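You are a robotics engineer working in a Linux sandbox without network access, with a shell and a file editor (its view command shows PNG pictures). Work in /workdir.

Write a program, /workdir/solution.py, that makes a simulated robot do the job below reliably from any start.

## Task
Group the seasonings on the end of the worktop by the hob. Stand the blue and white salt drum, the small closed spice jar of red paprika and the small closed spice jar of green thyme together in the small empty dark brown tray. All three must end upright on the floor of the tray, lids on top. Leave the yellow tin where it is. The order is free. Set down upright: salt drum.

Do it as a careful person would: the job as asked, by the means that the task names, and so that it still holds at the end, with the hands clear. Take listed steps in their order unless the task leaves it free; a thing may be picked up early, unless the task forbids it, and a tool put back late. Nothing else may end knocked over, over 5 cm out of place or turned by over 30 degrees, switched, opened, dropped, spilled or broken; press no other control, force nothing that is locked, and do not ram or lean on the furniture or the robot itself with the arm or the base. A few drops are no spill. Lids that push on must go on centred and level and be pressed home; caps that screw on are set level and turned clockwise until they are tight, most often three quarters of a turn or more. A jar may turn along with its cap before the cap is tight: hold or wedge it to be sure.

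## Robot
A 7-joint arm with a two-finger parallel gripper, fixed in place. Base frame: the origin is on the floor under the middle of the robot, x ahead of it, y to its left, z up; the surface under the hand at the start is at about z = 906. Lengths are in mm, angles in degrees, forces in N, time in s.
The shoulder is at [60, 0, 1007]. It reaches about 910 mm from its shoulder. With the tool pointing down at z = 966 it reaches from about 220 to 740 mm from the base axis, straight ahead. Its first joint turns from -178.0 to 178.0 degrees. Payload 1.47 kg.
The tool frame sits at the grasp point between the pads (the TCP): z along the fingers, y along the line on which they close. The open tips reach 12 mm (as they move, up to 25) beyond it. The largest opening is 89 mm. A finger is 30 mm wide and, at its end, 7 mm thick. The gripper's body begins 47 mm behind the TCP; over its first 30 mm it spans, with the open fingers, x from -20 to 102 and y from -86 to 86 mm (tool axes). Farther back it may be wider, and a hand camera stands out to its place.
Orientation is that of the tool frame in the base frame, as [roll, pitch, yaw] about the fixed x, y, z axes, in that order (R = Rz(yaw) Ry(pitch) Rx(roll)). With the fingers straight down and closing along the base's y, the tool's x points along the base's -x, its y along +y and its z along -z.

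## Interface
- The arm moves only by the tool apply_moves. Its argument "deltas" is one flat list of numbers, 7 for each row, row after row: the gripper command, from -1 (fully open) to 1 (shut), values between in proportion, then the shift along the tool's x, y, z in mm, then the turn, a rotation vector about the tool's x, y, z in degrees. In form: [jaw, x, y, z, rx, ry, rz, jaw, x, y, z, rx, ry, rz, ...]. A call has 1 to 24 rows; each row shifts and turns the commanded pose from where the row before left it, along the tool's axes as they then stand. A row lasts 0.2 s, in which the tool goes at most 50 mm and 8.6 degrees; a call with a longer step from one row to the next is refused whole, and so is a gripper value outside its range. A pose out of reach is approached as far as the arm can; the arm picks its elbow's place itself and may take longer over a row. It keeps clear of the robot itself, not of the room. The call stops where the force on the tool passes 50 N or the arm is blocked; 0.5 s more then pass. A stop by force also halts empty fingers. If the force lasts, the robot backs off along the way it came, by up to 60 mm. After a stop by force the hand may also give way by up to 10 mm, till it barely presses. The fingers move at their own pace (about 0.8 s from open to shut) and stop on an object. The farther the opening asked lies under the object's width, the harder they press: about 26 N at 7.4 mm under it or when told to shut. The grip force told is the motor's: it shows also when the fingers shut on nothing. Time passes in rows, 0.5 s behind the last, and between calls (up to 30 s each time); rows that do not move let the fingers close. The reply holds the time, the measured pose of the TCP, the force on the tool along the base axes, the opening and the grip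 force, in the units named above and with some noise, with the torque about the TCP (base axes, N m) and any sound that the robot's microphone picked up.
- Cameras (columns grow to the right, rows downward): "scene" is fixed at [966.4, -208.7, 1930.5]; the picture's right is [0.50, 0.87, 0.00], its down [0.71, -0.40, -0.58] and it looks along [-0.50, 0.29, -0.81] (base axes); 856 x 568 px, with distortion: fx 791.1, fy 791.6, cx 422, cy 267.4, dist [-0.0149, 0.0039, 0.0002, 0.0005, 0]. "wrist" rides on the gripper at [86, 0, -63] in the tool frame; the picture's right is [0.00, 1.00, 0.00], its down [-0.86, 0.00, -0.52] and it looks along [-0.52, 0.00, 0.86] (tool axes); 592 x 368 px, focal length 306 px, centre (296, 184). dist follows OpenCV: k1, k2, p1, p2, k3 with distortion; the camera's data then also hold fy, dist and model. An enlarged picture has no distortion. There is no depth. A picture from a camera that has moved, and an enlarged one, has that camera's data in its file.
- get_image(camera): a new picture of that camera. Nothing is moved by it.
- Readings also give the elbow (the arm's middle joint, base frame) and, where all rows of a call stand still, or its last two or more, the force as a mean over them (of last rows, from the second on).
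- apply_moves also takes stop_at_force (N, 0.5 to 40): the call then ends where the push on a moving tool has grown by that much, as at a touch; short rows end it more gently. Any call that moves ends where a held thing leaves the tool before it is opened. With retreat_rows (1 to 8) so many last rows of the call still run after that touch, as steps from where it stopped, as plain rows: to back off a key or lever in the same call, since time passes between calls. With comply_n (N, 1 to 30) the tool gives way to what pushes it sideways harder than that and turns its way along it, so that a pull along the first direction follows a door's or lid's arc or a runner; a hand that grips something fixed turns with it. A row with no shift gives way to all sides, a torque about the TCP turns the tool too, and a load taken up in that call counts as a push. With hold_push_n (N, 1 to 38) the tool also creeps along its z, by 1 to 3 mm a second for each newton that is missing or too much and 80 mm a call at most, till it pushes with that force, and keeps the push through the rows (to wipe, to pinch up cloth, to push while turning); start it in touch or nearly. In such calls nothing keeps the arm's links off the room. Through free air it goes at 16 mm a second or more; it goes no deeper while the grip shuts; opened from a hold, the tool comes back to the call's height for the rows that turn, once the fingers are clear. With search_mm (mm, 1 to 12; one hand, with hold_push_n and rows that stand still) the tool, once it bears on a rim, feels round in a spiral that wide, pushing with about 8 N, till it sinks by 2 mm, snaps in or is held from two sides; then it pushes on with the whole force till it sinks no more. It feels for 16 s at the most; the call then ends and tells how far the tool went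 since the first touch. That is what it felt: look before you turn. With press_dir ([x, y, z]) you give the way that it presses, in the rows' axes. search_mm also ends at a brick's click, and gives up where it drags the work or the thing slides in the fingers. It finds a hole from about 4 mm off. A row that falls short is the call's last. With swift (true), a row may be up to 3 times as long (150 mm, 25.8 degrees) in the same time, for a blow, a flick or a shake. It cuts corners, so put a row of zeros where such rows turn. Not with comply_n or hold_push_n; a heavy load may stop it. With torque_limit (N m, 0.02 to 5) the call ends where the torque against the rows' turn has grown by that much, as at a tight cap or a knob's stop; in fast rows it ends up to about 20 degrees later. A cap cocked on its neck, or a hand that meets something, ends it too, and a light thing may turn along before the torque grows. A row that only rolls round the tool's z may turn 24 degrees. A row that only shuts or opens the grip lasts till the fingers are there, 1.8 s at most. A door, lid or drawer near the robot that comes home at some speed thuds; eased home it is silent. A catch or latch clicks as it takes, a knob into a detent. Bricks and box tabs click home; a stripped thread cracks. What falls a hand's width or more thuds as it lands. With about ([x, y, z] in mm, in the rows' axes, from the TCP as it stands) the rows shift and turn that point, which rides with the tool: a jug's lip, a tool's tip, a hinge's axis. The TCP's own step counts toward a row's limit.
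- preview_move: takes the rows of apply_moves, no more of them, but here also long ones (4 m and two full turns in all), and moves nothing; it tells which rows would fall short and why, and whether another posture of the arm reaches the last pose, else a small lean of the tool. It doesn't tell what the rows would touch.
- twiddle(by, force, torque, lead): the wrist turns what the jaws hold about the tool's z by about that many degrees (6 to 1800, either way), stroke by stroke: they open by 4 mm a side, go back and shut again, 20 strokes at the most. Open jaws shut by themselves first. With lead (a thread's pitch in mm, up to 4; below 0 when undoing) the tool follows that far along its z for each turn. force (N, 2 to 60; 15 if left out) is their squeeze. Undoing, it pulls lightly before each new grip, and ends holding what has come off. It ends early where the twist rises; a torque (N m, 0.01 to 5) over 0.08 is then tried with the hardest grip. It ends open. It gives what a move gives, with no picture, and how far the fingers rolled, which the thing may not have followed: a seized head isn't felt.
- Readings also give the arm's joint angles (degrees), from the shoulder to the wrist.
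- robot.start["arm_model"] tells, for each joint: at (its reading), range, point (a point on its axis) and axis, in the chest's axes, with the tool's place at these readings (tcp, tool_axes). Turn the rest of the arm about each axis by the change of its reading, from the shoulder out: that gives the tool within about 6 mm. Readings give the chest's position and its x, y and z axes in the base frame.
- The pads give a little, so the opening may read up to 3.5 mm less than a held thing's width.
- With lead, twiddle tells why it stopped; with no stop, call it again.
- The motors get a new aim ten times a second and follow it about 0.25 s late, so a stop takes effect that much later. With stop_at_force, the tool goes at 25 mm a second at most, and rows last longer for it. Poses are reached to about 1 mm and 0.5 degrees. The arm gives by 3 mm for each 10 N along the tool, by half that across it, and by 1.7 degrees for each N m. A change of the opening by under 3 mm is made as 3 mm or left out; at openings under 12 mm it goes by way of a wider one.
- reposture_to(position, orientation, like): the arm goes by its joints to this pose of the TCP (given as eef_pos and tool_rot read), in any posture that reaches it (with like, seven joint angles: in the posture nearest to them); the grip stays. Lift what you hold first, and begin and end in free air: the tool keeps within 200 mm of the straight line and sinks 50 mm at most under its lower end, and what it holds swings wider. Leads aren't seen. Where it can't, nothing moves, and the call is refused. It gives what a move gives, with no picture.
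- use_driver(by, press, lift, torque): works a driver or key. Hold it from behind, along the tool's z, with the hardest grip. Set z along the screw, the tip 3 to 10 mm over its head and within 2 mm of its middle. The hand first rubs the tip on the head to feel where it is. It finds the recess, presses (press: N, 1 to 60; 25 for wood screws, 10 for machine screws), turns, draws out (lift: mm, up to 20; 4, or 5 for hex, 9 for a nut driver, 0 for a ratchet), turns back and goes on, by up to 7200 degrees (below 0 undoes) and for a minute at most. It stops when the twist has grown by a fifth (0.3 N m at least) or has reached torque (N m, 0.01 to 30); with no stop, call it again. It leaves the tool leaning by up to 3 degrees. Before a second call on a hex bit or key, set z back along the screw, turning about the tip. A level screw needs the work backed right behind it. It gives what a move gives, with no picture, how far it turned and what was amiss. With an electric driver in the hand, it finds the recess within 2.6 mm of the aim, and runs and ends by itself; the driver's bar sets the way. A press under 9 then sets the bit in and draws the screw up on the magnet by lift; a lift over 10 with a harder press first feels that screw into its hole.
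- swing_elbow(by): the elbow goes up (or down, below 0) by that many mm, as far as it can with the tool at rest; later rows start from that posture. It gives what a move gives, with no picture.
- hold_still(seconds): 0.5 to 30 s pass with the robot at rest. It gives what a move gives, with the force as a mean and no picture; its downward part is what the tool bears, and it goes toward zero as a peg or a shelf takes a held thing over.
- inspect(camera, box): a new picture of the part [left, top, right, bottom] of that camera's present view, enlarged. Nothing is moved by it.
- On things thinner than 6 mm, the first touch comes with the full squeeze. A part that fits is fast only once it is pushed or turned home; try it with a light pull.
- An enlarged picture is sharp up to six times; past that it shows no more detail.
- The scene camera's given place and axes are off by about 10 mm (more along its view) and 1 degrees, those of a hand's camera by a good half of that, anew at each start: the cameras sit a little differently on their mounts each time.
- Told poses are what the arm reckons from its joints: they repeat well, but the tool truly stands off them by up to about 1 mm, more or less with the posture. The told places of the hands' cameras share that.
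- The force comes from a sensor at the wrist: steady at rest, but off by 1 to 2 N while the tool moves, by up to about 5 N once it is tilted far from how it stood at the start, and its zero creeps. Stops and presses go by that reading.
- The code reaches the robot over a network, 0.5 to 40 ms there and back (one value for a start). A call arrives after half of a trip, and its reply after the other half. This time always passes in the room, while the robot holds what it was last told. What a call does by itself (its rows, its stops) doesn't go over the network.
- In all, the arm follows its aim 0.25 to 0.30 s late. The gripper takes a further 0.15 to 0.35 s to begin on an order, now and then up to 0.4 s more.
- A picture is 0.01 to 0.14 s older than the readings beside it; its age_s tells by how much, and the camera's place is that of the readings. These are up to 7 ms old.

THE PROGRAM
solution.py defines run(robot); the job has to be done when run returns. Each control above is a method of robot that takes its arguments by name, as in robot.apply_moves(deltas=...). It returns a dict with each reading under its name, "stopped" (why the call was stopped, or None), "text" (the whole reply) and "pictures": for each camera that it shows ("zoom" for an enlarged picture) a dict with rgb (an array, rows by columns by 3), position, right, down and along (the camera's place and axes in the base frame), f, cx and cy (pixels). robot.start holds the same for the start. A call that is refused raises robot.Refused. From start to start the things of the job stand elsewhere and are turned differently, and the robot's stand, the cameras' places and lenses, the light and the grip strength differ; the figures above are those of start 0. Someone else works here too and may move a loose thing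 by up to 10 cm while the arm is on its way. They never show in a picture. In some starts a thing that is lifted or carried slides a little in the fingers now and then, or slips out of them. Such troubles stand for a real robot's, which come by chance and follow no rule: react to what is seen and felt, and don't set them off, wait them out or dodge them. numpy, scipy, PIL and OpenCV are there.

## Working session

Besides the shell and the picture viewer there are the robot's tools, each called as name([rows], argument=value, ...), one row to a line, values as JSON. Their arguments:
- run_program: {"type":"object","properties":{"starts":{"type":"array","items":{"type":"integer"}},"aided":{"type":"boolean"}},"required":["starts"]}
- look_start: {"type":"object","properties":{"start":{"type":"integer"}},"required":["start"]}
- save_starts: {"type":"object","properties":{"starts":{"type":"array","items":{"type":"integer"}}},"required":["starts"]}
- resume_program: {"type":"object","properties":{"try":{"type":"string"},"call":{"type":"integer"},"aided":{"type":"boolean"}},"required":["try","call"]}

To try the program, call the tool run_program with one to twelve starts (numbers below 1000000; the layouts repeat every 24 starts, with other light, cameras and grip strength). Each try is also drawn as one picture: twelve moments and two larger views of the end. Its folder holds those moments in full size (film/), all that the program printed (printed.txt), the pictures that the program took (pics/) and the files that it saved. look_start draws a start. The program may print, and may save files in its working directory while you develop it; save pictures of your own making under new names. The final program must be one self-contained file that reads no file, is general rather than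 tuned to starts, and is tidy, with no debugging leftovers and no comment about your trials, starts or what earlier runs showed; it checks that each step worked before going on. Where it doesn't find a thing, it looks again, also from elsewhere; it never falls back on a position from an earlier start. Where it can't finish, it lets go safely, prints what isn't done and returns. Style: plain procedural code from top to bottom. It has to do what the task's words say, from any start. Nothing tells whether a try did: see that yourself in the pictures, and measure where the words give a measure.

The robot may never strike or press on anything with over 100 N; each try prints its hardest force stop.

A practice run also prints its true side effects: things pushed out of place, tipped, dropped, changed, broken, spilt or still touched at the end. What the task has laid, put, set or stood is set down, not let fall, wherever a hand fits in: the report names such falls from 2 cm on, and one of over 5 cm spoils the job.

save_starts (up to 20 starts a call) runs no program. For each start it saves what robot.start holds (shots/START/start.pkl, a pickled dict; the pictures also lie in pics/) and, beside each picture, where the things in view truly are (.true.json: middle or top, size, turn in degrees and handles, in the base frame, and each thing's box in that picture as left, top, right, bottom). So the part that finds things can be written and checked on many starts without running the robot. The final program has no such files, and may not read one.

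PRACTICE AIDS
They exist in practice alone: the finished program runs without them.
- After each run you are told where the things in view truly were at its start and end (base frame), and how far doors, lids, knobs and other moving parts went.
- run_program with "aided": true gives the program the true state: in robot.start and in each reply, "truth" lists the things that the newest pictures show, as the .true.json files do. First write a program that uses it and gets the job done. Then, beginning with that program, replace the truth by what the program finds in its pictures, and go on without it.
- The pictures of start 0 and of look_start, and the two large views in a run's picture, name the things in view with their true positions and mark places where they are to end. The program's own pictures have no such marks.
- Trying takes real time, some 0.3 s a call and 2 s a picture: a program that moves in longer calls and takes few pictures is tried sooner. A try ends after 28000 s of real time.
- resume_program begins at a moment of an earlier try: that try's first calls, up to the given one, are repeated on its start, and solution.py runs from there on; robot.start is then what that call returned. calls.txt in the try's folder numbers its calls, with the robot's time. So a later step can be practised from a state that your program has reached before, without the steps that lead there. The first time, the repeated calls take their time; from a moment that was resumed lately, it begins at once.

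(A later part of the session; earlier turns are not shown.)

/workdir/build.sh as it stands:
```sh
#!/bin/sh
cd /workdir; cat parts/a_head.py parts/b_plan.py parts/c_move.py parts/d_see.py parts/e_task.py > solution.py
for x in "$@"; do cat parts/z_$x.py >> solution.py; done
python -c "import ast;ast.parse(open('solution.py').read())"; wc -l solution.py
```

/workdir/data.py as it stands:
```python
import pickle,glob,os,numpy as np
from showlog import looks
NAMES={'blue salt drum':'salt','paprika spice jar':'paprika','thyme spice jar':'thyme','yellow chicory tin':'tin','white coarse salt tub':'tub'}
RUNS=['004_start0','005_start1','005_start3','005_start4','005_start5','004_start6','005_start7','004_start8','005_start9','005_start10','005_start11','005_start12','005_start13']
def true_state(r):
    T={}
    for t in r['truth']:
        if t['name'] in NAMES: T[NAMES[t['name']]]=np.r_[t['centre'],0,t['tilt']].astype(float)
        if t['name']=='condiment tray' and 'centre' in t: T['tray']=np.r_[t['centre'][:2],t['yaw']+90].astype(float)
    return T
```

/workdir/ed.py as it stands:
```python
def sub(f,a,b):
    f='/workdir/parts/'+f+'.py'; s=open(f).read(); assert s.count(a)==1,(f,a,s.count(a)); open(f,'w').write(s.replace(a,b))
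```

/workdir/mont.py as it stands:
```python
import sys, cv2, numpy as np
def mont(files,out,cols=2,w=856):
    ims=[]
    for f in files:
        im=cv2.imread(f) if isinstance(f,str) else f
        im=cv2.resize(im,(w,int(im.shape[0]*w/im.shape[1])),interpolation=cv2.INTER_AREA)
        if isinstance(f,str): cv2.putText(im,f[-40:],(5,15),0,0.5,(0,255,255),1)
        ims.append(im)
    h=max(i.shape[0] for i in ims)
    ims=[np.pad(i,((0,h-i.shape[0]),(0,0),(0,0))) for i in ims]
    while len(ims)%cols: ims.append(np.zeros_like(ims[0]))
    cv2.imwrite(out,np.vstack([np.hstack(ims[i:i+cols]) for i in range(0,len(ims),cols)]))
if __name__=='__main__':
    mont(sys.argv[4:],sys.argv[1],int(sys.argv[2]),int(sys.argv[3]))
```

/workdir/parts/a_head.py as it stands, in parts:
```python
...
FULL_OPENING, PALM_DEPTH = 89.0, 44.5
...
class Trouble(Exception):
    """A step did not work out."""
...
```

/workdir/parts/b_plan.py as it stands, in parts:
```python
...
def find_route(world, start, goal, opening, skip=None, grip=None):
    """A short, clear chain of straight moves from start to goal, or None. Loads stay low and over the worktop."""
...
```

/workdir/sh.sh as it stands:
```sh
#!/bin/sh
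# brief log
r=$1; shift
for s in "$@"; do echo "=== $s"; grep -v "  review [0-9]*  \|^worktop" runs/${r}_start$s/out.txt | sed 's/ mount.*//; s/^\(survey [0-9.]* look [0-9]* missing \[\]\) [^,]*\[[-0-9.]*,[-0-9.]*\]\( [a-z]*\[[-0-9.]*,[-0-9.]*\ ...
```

```bash
cd /workdir && cat parts/d_see.py
```

```text
# ---------------------------------------------------------------- pictures

def make_view(picture):
    """A picture with its camera's data."""
    return {'rgb': picture['rgb'].astype('f4'), 'eye': np.array(picture['position'], float),
            'axes': np.column_stack([picture[key] for key in ('right', 'down', 'along')]),
            'focal': picture['f'], 'centre': np.array([picture['cx'], picture['cy']]) - 0.5,
            'bend': picture.get('dist', [0])[0], 'mount': np.zeros(6), 'fingers': []}


def project(view, points, mount=None):
    """Pixels of points. The mount is the camera's shift and turn from where it is said to be."""
    mount = view['mount'] if mount is None else mount
    local = (points - view['eye'] - view['axes'] @ mount[:3]) @ (view['axes'] @ cv2.Rodrigues(np.radians(mount[3:]))[0])
    xy = local[..., :2] / np.maximum(local[..., 2:], 1)
    if view['bend']:
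        xy = xy * (1 + view['bend'] * np.minimum(dot(xy, xy), 2)[..., None])
    return view['centre'] + view['focal'] * xy


def sample(image, pixels):
    """Values of an image at pixels (N, M, 2); zero outside of it."""
    return cv2.remap(image, np.clip(pixels, -9, 9999).astype('f4'), None, cv2.INTER_LINEAR)


def finger_hulls(world):
    """Points round each finger, where the hand now is."""
    half, tip = world['reading']['width'] / 2, finger_reach(world['reading']['width'])
    finger = np.vstack([grid([-16, 16], [half - 1, half + 9], [tip + 1]),
                        grid([-16, 16], [half - 3, half + 22], [tip - 45])])
    return [world['pose'][:3] + (finger * [1, side, 1]) @ world['axes'].T for side in (-1, 1)]


def open_pixels(view, things):
    """Mask of the pixels that neither the fingers nor the given things cover."""
    mask = np.ones(view['rgb'].shape[:2], 'u1')
    for hull in view['fingers'] + [placed(pose, thing_surface(name)) for name, pose in things.items()]:
        if ((hull - view['eye']) @ view['axes'][:, 2]).max() > 0:
            cv2.fillConvexPoly(mask, cv2.convexHull(np.clip(project(view, hull), -9000, 9000).astype('i4')), 0)
    return cv2.erode(mask, np.ones((7, 7))).astype('f4')


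def in_front(view, name, pose, things):
    """Those of the things that may hide the named one."""
    def distance(at):
        return np.linalg.norm((at[:3] - view['eye'])[:2])
    return {other: at for other, at in things.items()
            if other != name and other in SIZES and (name not in SIZES or distance(at) < distance(pose))}


def tints(rgb):
    """Logarithms of red over green, of green over blue and of brightness."""
    logs = np.log(np.concatenate([rgb, rgb.mean(-1, keepdims=True)], -1) + 8)
    return np.stack([logs[..., 0] - logs[..., 1], logs[..., 1] - logs[..., 2], logs[..., 3]], -1)


def contrast(a, b):
    """How much two colours differ, in brightness and above all in hue."""
    change = (a - b) / ((a + b).mean(-1, keepdims=True) / 2 + 25)
    return np.hypot(change.mean(-1), 3 * change.std(-1))


def worktop_colour(views, worktop=None):
    """The worktop's colour in a camera's pictures: the tan that is warmer than the greyest things in sight."""
    def well_lit(pixels):
        return pixels[(pixels.mean(1) > 0.3 * np.median(pixels)) & (pixels.mean(1) < 235)]

    seen = well_lit(np.vstack([cv2.blur(view['rgb'], (3, 3))[2::4, 2::4].reshape(-1, 3) for view in views]))
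    by_warmth = np.argsort(tints(seen)[:, :2].sum(1))
    grey = np.median(tints(seen)[by_warmth[len(seen) // 20:len(seen) // 5]], axis=0)
    if worktop is not None:
        spots = placed(worktop, grid(np.arange(30, 650, 10), np.arange(10, 360, 10), [0]))[:, None]
        seen = np.vstack([sample(view['rgb'], project(view, spots))[:, 0] for view in views])
    red, yellow, _ = (tints(seen) - grey).T
    tan = (red > 0.05) & (red < 0.3) & (yellow > (0.17 if worktop is None else 0.07)) & (yellow < 0.55)
    return np.median(seen[tan], axis=0) if tan.sum() > 50 else WORKTOP_COLOUR


def sort_colours(view, worktop):
    """Give a view maps of how well each pixel fits each colour; the worktop's colour sets the white balance."""
    seen = tints(cv2.GaussianBlur(view['rgb'], (0, 0), 0.8) * WORKTOP_COLOUR / worktop) - tints(WORKTOP_COLOUR) * UP
    red, yellow, light = np.moveaxis(seen.astype('f4'), -1, 0)
    lime = 0.4 * yellow - red
    dull = ramp(yellow, -0.15, -0.05) * ramp(red, 0.35, 0.22)
    view['colours'] = {
        'any': np.ones_like(light),
        'red': ramp(red, 0.24, 0.42),
        'green': ramp(lime, 0.05, 0.14) * ramp(yellow, 0.2, 0.33) * ramp(light, 0.3, 0.05),
        'yellow': ramp(lime, 0.04, 0.11) * ramp(yellow, 0.34, 0.48) * ramp(light, -0.25, 0.1),
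        'blue': ramp(yellow, 0.03, -0.15) * ramp(view['rgb'].min(-1), 235, 215),
        'white': ramp(light, 0.15, 0.5) * ramp(yellow, 0.42, 0.28),
        'grey': dull * ramp(yellow, 0.22, 0.13) * ramp(red, 0.1, 0.04) * ramp(light, 0.45, 0.15),
        'dark': dull * ramp(yellow + 0.35 * light, 0.17, 0.03),
        'tan': ramp(yellow, 0.18, 0.3) * ramp(np.abs(lime), 0.12, 0.06) * ramp(light, -0.8, -0.5),
        'sheen': ramp(2 * lime + light, -0.1, 1.4) * ramp(yellow, 0.2, 0.35),
    }


# ---------------------------------------------------------------- finding things by their colours

def find_worktop(views):
    """The worktop's frame, and by how much it beats the best guess that is turned otherwise."""
    x, y = np.meshgrid(*[np.arange(-1500, 1500, 5.0)] * 2)
    total = 0
    for view in views:
        layers = np.dstack([view['colours'][key] for key in ('tan', 'dark', 'sheen', 'any')])
        pixels = project(view, np.dstack([x, y, np.full(x.shape, TOP)]))
        total = total + sample(layers * open_pixels(view, {})[..., None], pixels)
    plan = total[..., :3] / np.maximum(total[..., 3:], 1)
    plan[..., 2] = cv2.morphologyEx(plan[..., 2], cv2.MORPH_TOPHAT, np.ones((7, 7)))

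    def best_place(angle, step, plan):
        u, v = np.meshgrid(*[np.arange(-1300, 1500, step)] * 2)
        pattern = np.zeros((int(1080 / step), int(900 / step), 3), 'f4')
        for corners, weights in WORKTOP_ZONES:
            u0, u1, v0, v1 = np.round((np.array(corners) + 120) / step).astype(int)
            pattern[v0:v1, u0:u1] += weights
        seen = sample(plan, (turned(np.dstack([u, v]), angle) + 1500) / 5)
        score = cv2.matchTemplate(seen, pattern, cv2.TM_CCORR) * (step / 100) ** 2
        origin = np.dstack([u, v])[:score.shape[0], :score.shape[1]] + 120 - step / 2
        score[(np.linalg.norm(origin + [250, 200], axis=-1) > 950) | (origin < 0).all(-1)] = -np.inf
        return score.max(), angle, turned(origin.reshape(-1, 2)[score.argmax()], angle)

    blurred = cv2.GaussianBlur(plan, (0, 0), 1.0)
    guesses = sorted((best_place(angle, 10.0, blurred) for angle in range(0, 360, 3)), key=lambda g: -g[0])
    rival = next(guess for guess in guesses if abs(wrap(guess[1] - guesses[0][1])) > 20)
    _, angle, origin = max((best_place(guesses[0][1] + turn, 5.0, plan) for turn in range(-2, 3)), key=lambda g: g[0])
    return np.r_[origin, TOP, angle, 0], guesses[0][0] - rival[0]


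def colour_parts(name):
    """A thing's two parts: points and their normals in its own axes, and the colours that they may have."""
    if name == 'tray':
        spots = grid(np.linspace(-1, 1, 7), np.linspace(-1, 1, 5))
        border = spots[np.abs(spots).max(1) == 1]
        parts = [np.c_[xy, np.full(len(xy), level)] for xy, level in
                 ((spots * (TRAY_HALF - 8), TRAY_HEIGHT - 5), (border * (TRAY_HALF + 10), 10))]
        return [(points, 0 * points + UP, colours) for points, colours in zip(parts, COLOURS[name][1:])]
    (radius, height), (band, lid_colours, body_colours) = SIZES[name], COLOURS[name]
    top = lid_radius(name)
    out = np.c_[turned(np.array([1.0, 0]), np.arange(0, 360, 30)), np.zeros(12)]
    lid = np.vstack([out * (top - 2.5), out[::2] * top / 2]) + UP * height / 2
    upper = np.vstack([out * top + UP * (level - height / 2) for level in np.arange(height - 9, band + 8, -22)] or [out[:0]])
    body = np.vstack([out * radius + UP * (level - height / 2) for level in np.linspace(5, band, 4)])
    return [(np.vstack([lid, upper]), np.vstack([0 * lid + UP, unit(upper * [1, 1, 0])]), lid_colours),
            (body, unit(body * [1, 1, 0]), body_colours)]


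def colour_match(views, masks, name, poses):
    """How well each pose shows a thing's colours, from 0 to 1."""
    def part_match(images, poses, points, normals):
        points, normals = placed(poses, points), normals @ np.swapaxes(body_axes(poses), -1, -2)
        hits, seen = 1, 3
        for view, image in zip(views, images):
            values = sample(image, project(view, points))
            facing = np.maximum(dot(normals, unit(view['eye'] - points)), 0)
            hits, seen = hits + dot(facing, values[..., 0]), seen + dot(facing, values[..., 1])
        return np.maximum(hits / seen, 0)

    match = 1
    for points, normals, colours in colour_parts(name):
        fits = [np.minimum(sum(share * view['colours'][key] for key, share in colours.items()), 1) for view in views]
        images = [np.dstack([fit * mask, mask]) for fit, mask in zip(fits, masks)]
        match = match * np.concatenate([part_match(images, part, points, normals) for part in in_parts(poses, 2000)])
    return np.sqrt(match)


def alike(name, poses, pose):
    """Which of the poses are turned much like the given one; only the tray shows how it is turned."""
    return (np.abs(wrap(2 * (poses[:, 3] - pose[3]))) < 90) | (name != 'tray')


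def colour_peaks(views, masks, name, poses, count):
    """Yields the poses that match best and lie apart, each improved on a finer grid."""
    match = colour_match(views, masks, name, poses)
    for _ in range(count):
        pose = poses[match.argmax()]
        close = np.linalg.norm((poses - pose)[:, :2], axis=1) < (22 if name in WANTED else 35)
        match[close & alike(name, poses, pose)] = 0
        if name == 'tray':
            near = grid(*[np.arange(-9, 10, 2)] * 2, [0], np.arange(-9, 10, 3), [0])
        elif is_upright(pose):
            near = grid(*[np.arange(-9, 10, 1.5)] * 2, [0], [0], [0])
        else:
            near = grid(*[np.arange(-9, 10, 3)] * 2, [0, 8, 16], np.arange(-12, 13, 6), np.arange(-16, 17, 8))
        fine = colour_match(views, masks, name, pose + near)
        weights = np.exp((fine - fine.max()) / 0.01)
        yield pose + weights @ near / weights.sum()


def resting_poses(world, name, tilts=(0,)):
    """Poses all over the end of the worktop, the tray's floor included."""
    step, headings = (12, range(0, 180, 15)) if name == 'tray' else (14, range(0, 360, 24)) if any(tilts) else (8, [0])
    front, back, hob = (20, 620, 335) if name == 'tray' else (0, 660, 390)
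    poses = grid(np.arange(front, back, step), np.arange(front, hob, step), [TOP], headings, tilts)
    poses[:, :2] = from_frame(world['worktop'], poses)
    if name != 'tray':
        poses[:, 2] = floor_level(world, poses) + half_height(name, poses)
    return poses


# ---------------------------------------------------------------- fitting outlines to edges

def cylinder_edges(radius, low, high, eye, ends):
    """Points and directions of the edges that a cylinder shows to an eye, in its own axes."""
    out = np.c_[turned(np.array([1.0, 0]), np.arange(0, 360, 12)), np.zeros(30)]
    faces = out @ eye > radius
    points, ways = [], []
    for level, shows, bevel in ((low, eye[2] < low, 1.3 * (radius > CAP_RADIUS)), (high, eye[2] > high, 0))[:ends]:
        points += list(((radius - bevel) * out + level * UP)[faces != shows])
        ways += list(np.cross(UP, out)[faces != shows])
    if np.hypot(*eye[:2]) > radius + 0.1 * abs(eye[2]):
        for side, level in grid([-1, 1], np.arange(low + 4, high, 10)):
            angle = np.arctan2(eye[1], eye[0]) + side * np.arccos(radius / np.hypot(*eye[:2]))
            points.append([radius * np.cos(angle), radius * np.sin(angle), level])
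            ways.append(UP)
    elif ends == 1:
        return [], []
    return points, ways


def model_edges(name, eye):
    """Points and directions of the edges that a thing, the tray or the worktop shows to an eye."""
    points, ways = [], []
    if name == 'worktop':
        for a, b in WORKTOP_EDGES:
            count = int(np.linalg.norm(b - a) / 25)
            points += list(np.linspace(a, b, count))
            ways += [unit(b - a)] * count
    elif name == 'tray':
        for angle, share in grid([0, 90, 180, 270], np.linspace(-0.95, 0.95, 12)):
            out = np.r_[turned(np.array([1.0, 0]), angle), 0]
            way = np.cross(UP, out)
            points.append(out * np.r_[TRAY_HALF - 1.8, 0] + share * way * np.r_[TRAY_HALF - TRAY_CORNER, 0] + TRAY_HEIGHT * UP)
            ways.append(way)
    else:
        radius, height = SIZES[name]
        points, ways = cylinder_edges(radius, -height / 2, height / 2 - 27 * (name in JARS), eye, 2 - (name in JARS))
        if name in JARS:
            cap = cylinder_edges(CAP_RADIUS, height / 2 - CAP_HEIGHT, height / 2, eye, 2)
            points, ways = points + cap[0], ways + cap[1]
    return np.reshape(points, (-1, 3)), np.reshape(ways, (-1, 3))


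def find_edges(view, name, pose, things, reach):
    """The model's points in sight, and for each the best edge within reach: pixel, normal and weight."""
    local, ways = model_edges(name, (view['eye'] - pose[:3]) @ body_axes(pose))
    points = placed(pose, local)
    pixels = project(view, points)
    shown = sample(open_pixels(view, in_front(view, name, pose, things)), np.vstack([pixels, [0, 0]])[:, None])[:-1, 0] > 0.99
    if not shown.any():
        return local[:0], pixels[:0], pixels[:0], np.zeros(0)
    local, ways, points, pixels = local[shown], ways[shown], points[shown], pixels[shown]
    along = unit(project(view, placed(pose, local + ways)) - pixels)
    normals = along[:, ::-1] * [1, -1]
    scale = view['focal'] / np.linalg.norm(points - view['eye'], axis=1, keepdims=True)
    span = np.clip(reach * scale, 1.5, 24)
    steps = np.arange(-np.ceil(span.max()) - 2, np.ceil(span.max()) + 2.1, 0.5)
    lines = pixels[:, None] + steps[:, None] * normals[:, None]
    colours = np.mean([sample(view['rgb'], lines + k * along[:, None]) for k in (-2, -1, 0, 1, 2)], axis=0)
    strength = contrast(colours[:, 4:], colours[:, :-4])
    before, here, after, steps = strength[:, :-2], strength[:, 1:-1], strength[:, 2:], steps[3:-3]
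    inside = sample(view['colours']['any'], lines)
    peaks = (here >= np.maximum(before, after)) & (np.abs(steps) <= span) & (inside[:, 6:] * inside[:, :-6] > 0.99)
    best = np.arange(len(local)), (peaks * np.sqrt(here) * np.exp(-0.5 * (steps / span) ** 2)).argmax(1)
    a, b, c = before[best], here[best], after[best]
    offset = steps[best[1]] + 0.25 * np.clip((c - a) / np.maximum(2 * b - a - c, 1e-6), -1, 1)
    return local, pixels + offset[:, None] * normals, normals / np.maximum(scale, 1), peaks[best] * ramp(b, 0.05, 0.3)


def freedoms(name, pose):
    """The ways in which the pose of a thing at rest may be wrong, each by a likely amount."""
    ways = np.diag([10.0, 10, 4, 6, 4])
    return ways[[0, 1, 3]] if name not in SIZES else ways[:2] if is_upright(pose) else ways


def fit_edges(views, poses, things, reaches, calibrate=False):
    """Shift the poses, and the camera's mount if asked, till the outlines lie on the edges."""
    first = dict(poses)
    ways = {name: freedoms(name, pose) for name, pose in poses.items()}
    cuts = np.cumsum([len(ways[name]) for name in first])

    def unpack(x):
        *steps, mount = np.split(x, cuts)
        return {name: first[name] + step @ ways[name] for name, step in zip(first, steps)}, mount * MOUNT_SPREAD if calibrate else None

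    def misses(x):
        now, mount = unpack(x)
        return np.concatenate([0.5 * x] + [weight * dot(project(view, placed(now[name], local), mount) - pixels, normals)
                                           for view, name, (local, pixels, normals, weight) in edges])

    x = np.r_[np.zeros(cuts[-1]), (views[0]['mount'] / MOUNT_SPREAD)[:6 * calibrate]]
    for reach in reaches:
        edges = [(view, name, find_edges(view, name, pose, {**things, **poses}, reach))
                 for view in views for name, pose in poses.items()]
        x = least_squares(misses, x, loss='cauchy', f_scale=reach / 4, max_nfev=10).x
        poses, mount = unpack(x)
        for view in views if calibrate else ():
            view['mount'] = mount
    return poses


def edge_support(views, name, pose, things):
    """How many points of an outline are in sight, and the share of them that lie on an edge."""
    weights = np.concatenate([find_edges(view, name, pose, things, 1.6)[3] for view in views])
    return len(weights), weights.sum() / max(len(weights), 1)


# ---------------------------------------------------------------- knowing where things are

def weigh_up(views, masks, name, guess, others):
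    """A guess fitted to the edges, with the evidence for it: 0 to 1 each for its outline and its colours."""
    pose = fit_edges(views, {name: guess}, others, (14, 7, 4, 2.5) if len(views) > 1 else (7, 4, 2.5))[name]
    count, support = edge_support(views, name, pose, others)
    return pose, support * ramp(count, 0, ENOUGH_EDGE), colour_match(views, masks, name, pose[None])[0]


def guesses(world, views, masks, name):
    """Yields poses at which a thing may be, the likely ones first: upright, then leaning or lying."""
    if name in known_poses(world):
        yield known_poses(world)[name]
    yield from colour_peaks(views, masks, name, resting_poses(world, name), 3 if name in WANTED else 12)
    if name in WANTED:
        yield from colour_peaks(views, masks, name, resting_poses(world, name, (25, 58, 90)), 3)


def locate(world, views, name, others):
    """A thing's pose from several views, or None. It takes more evidence to believe that it leans or lies."""
    masks = [open_pixels(view, others) for view in views]
    best, most, sure = None, 0, False
    for count, guess in enumerate(guesses(world, views, masks, name)):
        pose, edges, colours = weigh_up(views, masks, name, guess, others)
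        evidence = edges + colours - (0 if is_upright(pose) else 0.2)
        apart = name == 'tray' or all(thing_distance(other, at, pose[:3]) > 10 for other, at in others.items())
        if apart and edges > 0.5 and colours > (0.39 if name in WANTED else 0.3) and evidence > most:
            best, most, sure = pose, evidence, edges > (0.87 if name == 'tray' else 0.7) and colours > 0.5
        if sure and count > 0:
            break
    return best


def known_poses(world):
    return {**world['things'], **({} if world['tray'] is None else {'tray': world['tray']})}


def note_pose(world, name, pose):
    if name == 'tray':
        world['tray'] = pose
    else:
        world['things'][name] = pose


def calibrate(world, views):
    """Work out the worktop's frame and colour and the wrist camera's true mount from views of the same scene."""
    for _ in range(2):
        world['tan'] = worktop_colour(views, world['worktop'])
        for view in views:
            sort_colours(view, world['tan'])
        world['worktop'] = find_worktop(views)[0]
    poses = {}
    for name in COLOURS:
        masks = [open_pixels(view, poses) for view in views]
        poses[name] = next(colour_peaks(views, masks, name, resting_poses(world, name), 1))
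    world['worktop'] = fit_edges(views, {**poses, 'worktop': world['worktop']}, {}, (12, 8, 5, 3), True)['worktop']


def locate_all(world, views):
    """Note the poses of the tray and all things; returns the names of those that were not found."""
    found = {}
    for name in COLOURS:
        pose = locate(world, views, name, found)
        if pose is not None:
            found[name] = pose
    world['tray'] = found.get('tray', world['tray'])
    for name, pose in found.items():
        if name in SIZES and is_upright(pose):
            pose[2:] = floor_level(world, pose) + SIZES[name][1] / 2, 0, 0
    found = fit_edges(views, {**found, 'worktop': world['worktop']}, {}, (5, 3, 2, 2), not world['calibrated'])
    world.update(worktop=found.pop('worktop'), mount=views[0]['mount'])
    world['things'] = {name: pose for name, pose in world['things'].items() if name not in WANTED}
    for name, pose in found.items():
        note_pose(world, name, pose)
    return [name for name in COLOURS if name not in found]


def review(world, view, focus):
    """Check the known poses against one view and refine those in focus; returns whether anything has moved."""
    moved = False
    for name, known in known_poses(world).items():
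        others = {other: pose for other, pose in world['things'].items() if other != name}
        grazing = name not in focus and unit(view['eye'] - known[:3])[2] < 0.35
        if name == world['held'] or grazing or edge_support([view], name, known, others)[0] < ENOUGH_EDGE:
            continue
        masks = [open_pixels(view, in_front(view, name, known, others))]
        pose, edges, colours = weigh_up([view], masks, name, known, others)
        if edges < (0.87 if name == 'tray' else 0.7):
            poses = resting_poses(world, name)
            poses = poses[(np.linalg.norm((poses - known)[:, :2], axis=1) < 115) & alike(name, poses, known)]
            rival = weigh_up([view], masks, name, next(colour_peaks([view], masks, name, poses, 1)), others)
            margin = 0.12 if np.linalg.norm((rival[0] - known)[:2]) > 25 else 0.3
            if rival[1] > max(edges + 0.05, 0.62) and rival[2] > 0.45 and sum(rival[1:]) > edges + colours + margin:
                pose, edges, colours = rival
        shift = np.linalg.norm((pose - known)[:2])
        if edges < (0.45 if name in focus else 0.3) - 0.12 * world['doubts'].count(name):
            world['doubts'].append(name)
            raise Trouble(f'the {name} is not where it was')
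        if edges > 0.62 and shift > (5 if name in focus else 10):
            note_pose(world, name, pose)
            moved = True
        elif edges > 0.62 and name in focus:
            note_pose(world, name, (pose + known) / 2)
    return moved


# ---------------------------------------------------------------- watching the held thing

def mark_match(view, name, pose, things):
    """For each of the slides, how well the bands under the lid show where they should."""
    height, (colour, bands) = SIZES[name][1], LID_MARKS[name]
    eye = (view['eye'] - pose[:3]) @ body_axes(pose)
    front = turned(unit(eye[:2]) * lid_radius(name), np.arange(-30, 31, 5))
    levels = np.arange(0.25, height + 6, 0.5)
    pixels = project(view, placed(pose, np.c_[front, np.zeros(len(front))] + (levels - height / 2)[:, None, None] * UP))
    mask = open_pixels({**view, 'fingers': []}, things)
    marked, seen = sample(view['colours'][colour] * mask, pixels).mean(1), sample(mask, pixels).mean(1)
    match = 1
    for low, high, shows in bands:
        band = (levels + SLIDES[:, None] > low) & (levels + SLIDES[:, None] < high)
        share = band @ marked / (band @ seen + 1)
        match = match * (share if shows else 1 - share)
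    return match


def rim_match(view, name, pose, things):
    """For each of the slides, how well the lid's far rim lies on an edge; it shows after a long slide."""
    slide, x, y = grid(SLIDES, np.arange(-3, 4), np.arange(-2, 3)).T
    centres = np.c_[x, y, SIZES[name][1] / 2 - slide][:, None]
    out = np.c_[turned(np.array([1.0, 0]), np.linspace(100, 260, 22)), np.zeros(22)]
    image = np.dstack([cv2.GaussianBlur(view['rgb'], (0, 0), 0.8), open_pixels(view, things)])
    inner, outer = (sample(image, project(view, placed(pose, centres + out * (lid_radius(name) + step))))
                    for step in (-0.8, 0.8))
    seen = inner[..., 3] * outer[..., 3]
    match = dot(ramp(contrast(inner[..., :3], outer[..., :3]), 0.05, 0.25), seen) / (seen.sum(1) + 3)
    return match.reshape(len(SLIDES), -1).max(1) * (SLIDES > 16)


def measure_slide(world, view):
    """How far the held thing has slid out along its axis; a deep grip has the lid out of sight."""
    name = world['held']
    pose = held_pose(world['pose'], world['grip'])
    things = in_front(view, name, pose, world['things'])
    match = mark_match(view, name, pose, things)
    if match.max() < 0.45 and name not in JARS and world['grip'][3] >= 0:
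        match = rim_match(view, name, pose, things)
    return SLIDES[match.argmax()] if match.max() >= 0.45 else 0.0
```

```bash
cd /workdir && ./sh.sh 018 180 175; cat t58.py; python t58.py runs/018_start180 0 16 2>&1 | cut -c1-220 | head -40
```

```text
=== 180
Letting go and looking again: there is no clear way for the hand.
survey 44.2 look 6 missing [] tra[-0.3,-0.6,-0.5]
PLAN 44.2 paprika tray 9 [ 0. 0. 18. 0.] [512. 95. 965. 160. 0.] [364. 182. 969. 160. 0.] 1.0
 touch -0.1 [-0.1, 0.1, 0.4] 39.6
PLAN 99.9 thyme tray 27 [-4. 0. 17. 12.] [546. 417. 965. 125. 12.] [390. 222. 969. 70. 12.] 5.6
 touch 0.1 [0.4, 0.1, 0.5] 39.6
PLAN 140.9 salt tray 6 [ 0. 0. 22. 0.] [609. 117. 985. 140. 0.] [434. 168. 989. 140. 0.] 0.2
 touch 3.9 [0.2, 0.0, -4.7] 67.2
survey 212.6 look 42 missing [] tra[0.4,-2.3,-1.0]
The salt drum, the paprika jar and the thyme jar stand in the tray.
END 212.6 167
=== 175
Letting go and looking again: a move fell short.
Letting go and looking again: a move fell short.
Letting go and looking again: a move fell short.
Letting go and looking again: a move fell short.
Letting go and looking again: a move fell short.
Letting go and looking again: a move fell short.
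Letting go and looking again: a move fell short.
Letting go and looking again: a move fell short.
Letting go and looking again: a move fell short.
Letting go and looking again: a move fell short.
Letting go and looking again: a move fell short.
Letting go and looking again: a move fell short.
Not done: not seen standing in the tray: paprika, thyme, salt.
END 45.0 73
from dev import *
L=pickle.load(open(f'runs/{sys.argv[1]}/log.pkl','rb'))
for i,(n,k,o) in list(enumerate(L))[int(sys.argv[2]):int(sys.argv[3])]:
    if n=='look': print(i,'look',k); continue
    if 'eef_pos' not in o: continue
    d=np.reshape(k.get('deltas',[0]*7),(-1,7))
    print(i,n,len(d),d[:,1:].sum(0).round().tolist(),o['t'],o['eef_pos'],o['tool_rot'],o['joint angles'],o['width'],o.get('stopped'), o.get('text','')[:int(sys.argv[4]) if len(sys.argv)>4 else 0])
print([ (j['range']) for j in L[0][2]['arm_model']['joints']] if 'joints' in L[0][2]['arm_model'] else L[0][2]['arm_model'])
Traceback (most recent call last):
  File "/workdir/t58.py", line 2, in <module>
    L=pickle.load(open(f'runs/{sys.argv[1]}/log.pkl','rb'))
                  ~~~~^^^^^^^^^^^^^^^^^^^^^^^^^^^^^^^^^^^^
FileNotFoundError: [Errno 2] No such file or directory: 'runs/runs/018_start180/log.pkl'
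```

```bash
cd /workdir && python t58.py 018_start180 0 26 2>&1 | cut -c1-200 | head -30; cat dev.py | head -40
```

```text
0 start 1 [0, 0, 0, 0, 0, 0] 0.0 [272.0, 374.5, 1195.4] [-180.0, 0.0, -180.0] [59.9, -4.0, 0.5, 83.3, 0.0, 100.7, -119.5] 88.8 None 
3 look find_room
4 apply_moves 3 [0.0, 0.0, 0.0, -0.0, -0.0, 0.0] 1.5 [272.0, 374.5, 1195.4] [-180.0, 0.0, -180.0] [59.9, -4.0, 0.5, 83.3, 0.0, 100.7, -119.5] 88.8 None 
5 apply_moves 5 [25.0, -44.0, -30.0, -0.0, 0.0, 0.0] 3.1 [247.0, 330.7, 1225.6] [-180.0, 0.0, -180.0] [59.6, -11.1, 0.8, 85.3, 0.1, 105.8, -119.6] 88.8 None 
6 apply_moves 1 [0.0, 0.0, 0.0, 0.0, 0.0, 0.0] 5.6 [247.0, 330.8, 1225.4] [-180.0, 0.0, -180.0] [59.6, -11.0, 0.8, 85.3, 0.1, 105.8, -119.6] 88.8 None 
7 apply_moves 10 [-201.0, -127.0, 5.0, -0.0, 0.0, 3.0] 8.3 [446.1, 199.9, 1219.6] [179.9, 0.0, 177.3] [45.0, -0.7, -17.5, 75.3, -0.1, 105.4, -149.8] 88.8 None 
9 look survey
10 apply_moves 23 [5.0, 78.0, 5.0, -18.0, 20.0, 101.0] 13.6 [511.3, 261.6, 1220.0] [-180.0, -19.7, 74.6] [43.3, 3.6, -21.6, 76.0, 16.9, 88.5, -51.3] 88.8 None 
11 apply_moves 23 [66.0, -22.0, 36.0, -51.0, 20.0, 88.0] 18.7 [576.7, 323.5, 1220.2] [-179.8, -40.0, -27.8] [57.9, 19.4, -16.8, 63.0, -31.9, 84.0, 69.7] 88.8 None 
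13 look survey
14 hold_still 1 [0, 0, 0, 0, 0, 0] 20.9 [576.7, 323.4, 1220.0] [-179.8, -39.9, -27.8] [57.9, 19.4, -16.8, 63.1, -31.9, 84.0, 69.7] 88.8 None 
15 apply_moves 3 [0.0, 0.0, 0.0, -0.0, 0.0, -0.0] 22.1 [576.7, 323.4, 1220.0] [-179.8, -39.9, -27.8] [57.9, 19.4, -16.8, 63.1, -31.9, 84.0, 69.7] 88.8 None 
16 apply_moves 1 [0.0, 0.0, 0.0, 0.0, 0.0, 0.0] 22.9 [576.7, 323.4, 1220.0] [-179.8, -40.0, -27.8] [57.9, 19.4, -16.8, 63.1, -31.9, 84.0, 69.7] 88.8 None 
17 apply_moves 4 [-14.0, 57.0, -12.0, -1.0, 0.0, 1.0] 24.3 [533.4, 281.7, 1219.9] [179.7, -40.3, -29.1] [61.2, 5.8, -16.0, 80.2, -37.3, 83.6, 75.4] 88.8 None 
19 look survey
20 apply_moves 14 [42.0, 82.0, 23.0, -26.0, -20.0, 46.0] 27.8 [494.7, 191.3, 1220.4] [179.7, -19.8, -82.4] [49.8, 17.7, -23.1, 53.9, -13.1, 116.3, 104.5] 88.8 None 
21 apply_moves 14 [92.0, 10.0, 18.0, -9.0, -20.0, 52.0] 31.2 [456.4, 101.1, 1220.0] [-179.7, 0.0, -135.7] [45.2, -6.9, -27.2, 81.2, -3.6, 104.8, 152.9] 88.8 None 
23 look survey
24 apply_moves 11 [55.0, -146.0, 0.0, -0.0, -0.0, -44.0] 34.0 [565.5, -16.6, 1219.4] [179.8, 0.2, -92.1] [23.7, 21.2, -41.5, 50.5, 15.2, 112.8, 82.3] 88.8 None 
{'at': [59.94, -3.96, 0.53, 83.31, 0.03, 100.68, -119.53], 'range': [[-175.0, 175.0], [-116.0, 118.0], [-175.0, 175.0], [-3.0, 181.0], [-175.0, 175.0], [-95.0, 178.0], [-175.0, 175.0]], 'point': [[60.
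import time,sys,pickle
from data import *
import kit
from mont import mont
for f in ('a_head','b_plan','d_see'): exec(compile(open(f'/workdir/parts/{f}.py').read(),f,'exec'))
def view_of(l):
    tag,st,r=l; v=make_view(r['pictures']['wrist']); v['fingers']=finger_hulls({'pose':st['pose'],'axes':st['axes'],'reading':{'width':st['width']}}); return v
def truths(ls):
    T={}
    for l in ls: T.update(true_state(l[2]))
    for n in T:
        if n in SIZES and l[1]['held']!=n: T[n][2]=TOP+SIZES[n][1]/2+4*(T[n][2]-TOP-SIZES[n][1]/2>2); T[n][4]=0
    if 'tray' in T: T['tray']=np.r_[T['tray'][:2],TOP,T['tray'][2],0]
    return T
def draw(view,poses,edges=(),z=2):
    im=cv2.resize((255*(view['rgb'][...,::-1]/255)**0.7).astype('u1'),None,fx=z,fy=z,interpolation=cv2.INTER_CUBIC)
    for n,p in poses.items():
        l,_=model_edges(n,(view['eye']-p[:3])@body_axes(p))
        for q in project(view,placed(p,l)):
            if np.abs(q).max()<2000: cv2.circle(im,tuple(((q+.5)*z-.5).round().astype(int).tolist()),1,(0,255,0),-1)
    for v,n,(l,f,nn,w) in edges:
        if v is view:
            for q,ww in zip(f,w):
                if ww>0.2: cv2.circle(im,tuple(((q+.5)*z-.5).round().astype(int).tolist()),1,(255,0,255),-1)
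    for h in view['fingers']: cv2.polylines(im,[cv2.convexHull((np.clip(project(view,h),-3000,3000)*z).astype('i4'))],True,(255,255,0))
    return im
def true_worktop(run,L=None):
    s=int(run.split('start')[1])%24; L=L or looks(run)
    K={t['name']:t['centre'] for tag,st,r in L for t in r['truth'] if 'knob' in t['name']}
    a=kit.YAW[s]
    return np.r_[np.array(K['front right ring knob'][:2])-turned(np.array([105.,405]),a),TOP,a,0]

np.set_printoptions(suppress=True,linewidth=220)
def shot_worktop(s):
    R,t=kit.frame(s%24); return np.r_[R@[250,-390]+t,TOP,kit.YAW[s%24],0]
def plan_map(w,routes=(),title=''):
    im=np.full((560,800,3),255,'u1'); P=lambda p:tuple((to_frame(w['worktop'],np.asarray(p))*[1,-1]+[100,500]).round().astype(int).tolist())
    for b in ROOM: cv2.rectangle(im,(int(b[0,0]+100),int(500-b[1,0])),(int(b[0,1]+100),int(500-b[1,1])),(200,200,200) if b[2,0] else (90,90,90))
    C={'salt':(255,0,0),'paprika':(0,0,255),'thyme':(0,160,0),'tin':(0,200,230),'tub':(150,150,150)}
    cv2.polylines(im,[np.array([P(from_frame(w['tray'],TRAY_HALF*k)) for k in([1,1],[1,-1],[-1,-1],[-1,1])])],True,(0,60,120),2)
```

```bash
cd /workdir && python - <<'E'
from ed import sub
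sub('e_task',"""    if not len(poses):
        raise Trouble('there is no room to look from')

""","\n")
sub('e_task',"""    return poses[gain.argmax()]
""","""    for pose in poses[np.argsort(-gain)[:60:6]]:
        if find_route(world, world['pose'], pose, FULL_OPENING):
            return pose
    raise Trouble('there is no room to look from')
""")
E
sed -n 28,58p parts/e_task.py; ./build.sh dev
```

```text
def next_view(world, views):
    """A roomy pose from which the wrist camera sees most of what the views have not seen from that side."""
    spots = placed(world['worktop'], grid(np.arange(20, 620, 40), np.arange(20, 360, 40), (10, 110)))
    poses = grid(np.arange(60, 420, 60), (40, 120, 200, 280), (TOP + 250, TOP + 320), np.arange(-150, 151, 30), (0, 20, 40))
    poses[:, :2] = from_frame(world['worktop'], poses)
    poses[:, 3] += bearing(poses)
    poses = poses[clearance(world, poses, FULL_OPENING) > 55]

    def sight(poses):
        """Which spots are in the picture and clear of the fingers, and the directions in which they lie."""
        axes = tool_axes(poses)
        rays = unit(spots - (poses[:, :3] + axes @ CAMERA_PLACE)[:, None])
        x, y, depth = np.moveaxis(rays @ axes @ CAMERA_AXES, -1, 0)
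        framed = (np.abs(x) < 0.88 * depth) & (np.abs(y) < 0.52 * depth)
        return framed & ((y < 0.18 * depth) | (np.abs(x) < 0.35 * depth)), rays

    shown, rays = sight(poses)
    news, turn = np.ones(shown.shape), np.ones(len(poses))
    for view in views:
        shown_before, rays_before = sight(view['pose'][None])
        news = np.minimum(news, np.where(shown_before, 0.7 * ramp(np.linalg.norm(rays - rays_before, axis=-1), 0, 0.6), 1))
        turn = np.minimum(turn, ramp(np.abs(wrap(poses[:, 3] - view['pose'][3])), -60, 70))
    gain = (shown * news).mean(1) * turn - 0.0004 * np.abs(poses[:, 3] - world['pose'][3])
    for pose in poses[np.argsort(-gain)[:60:6]]:
        if find_route(world, world['pose'], pose, FULL_OPENING):
            return pose
    raise Trouble('there is no room to look from')


1479 solution.py
```

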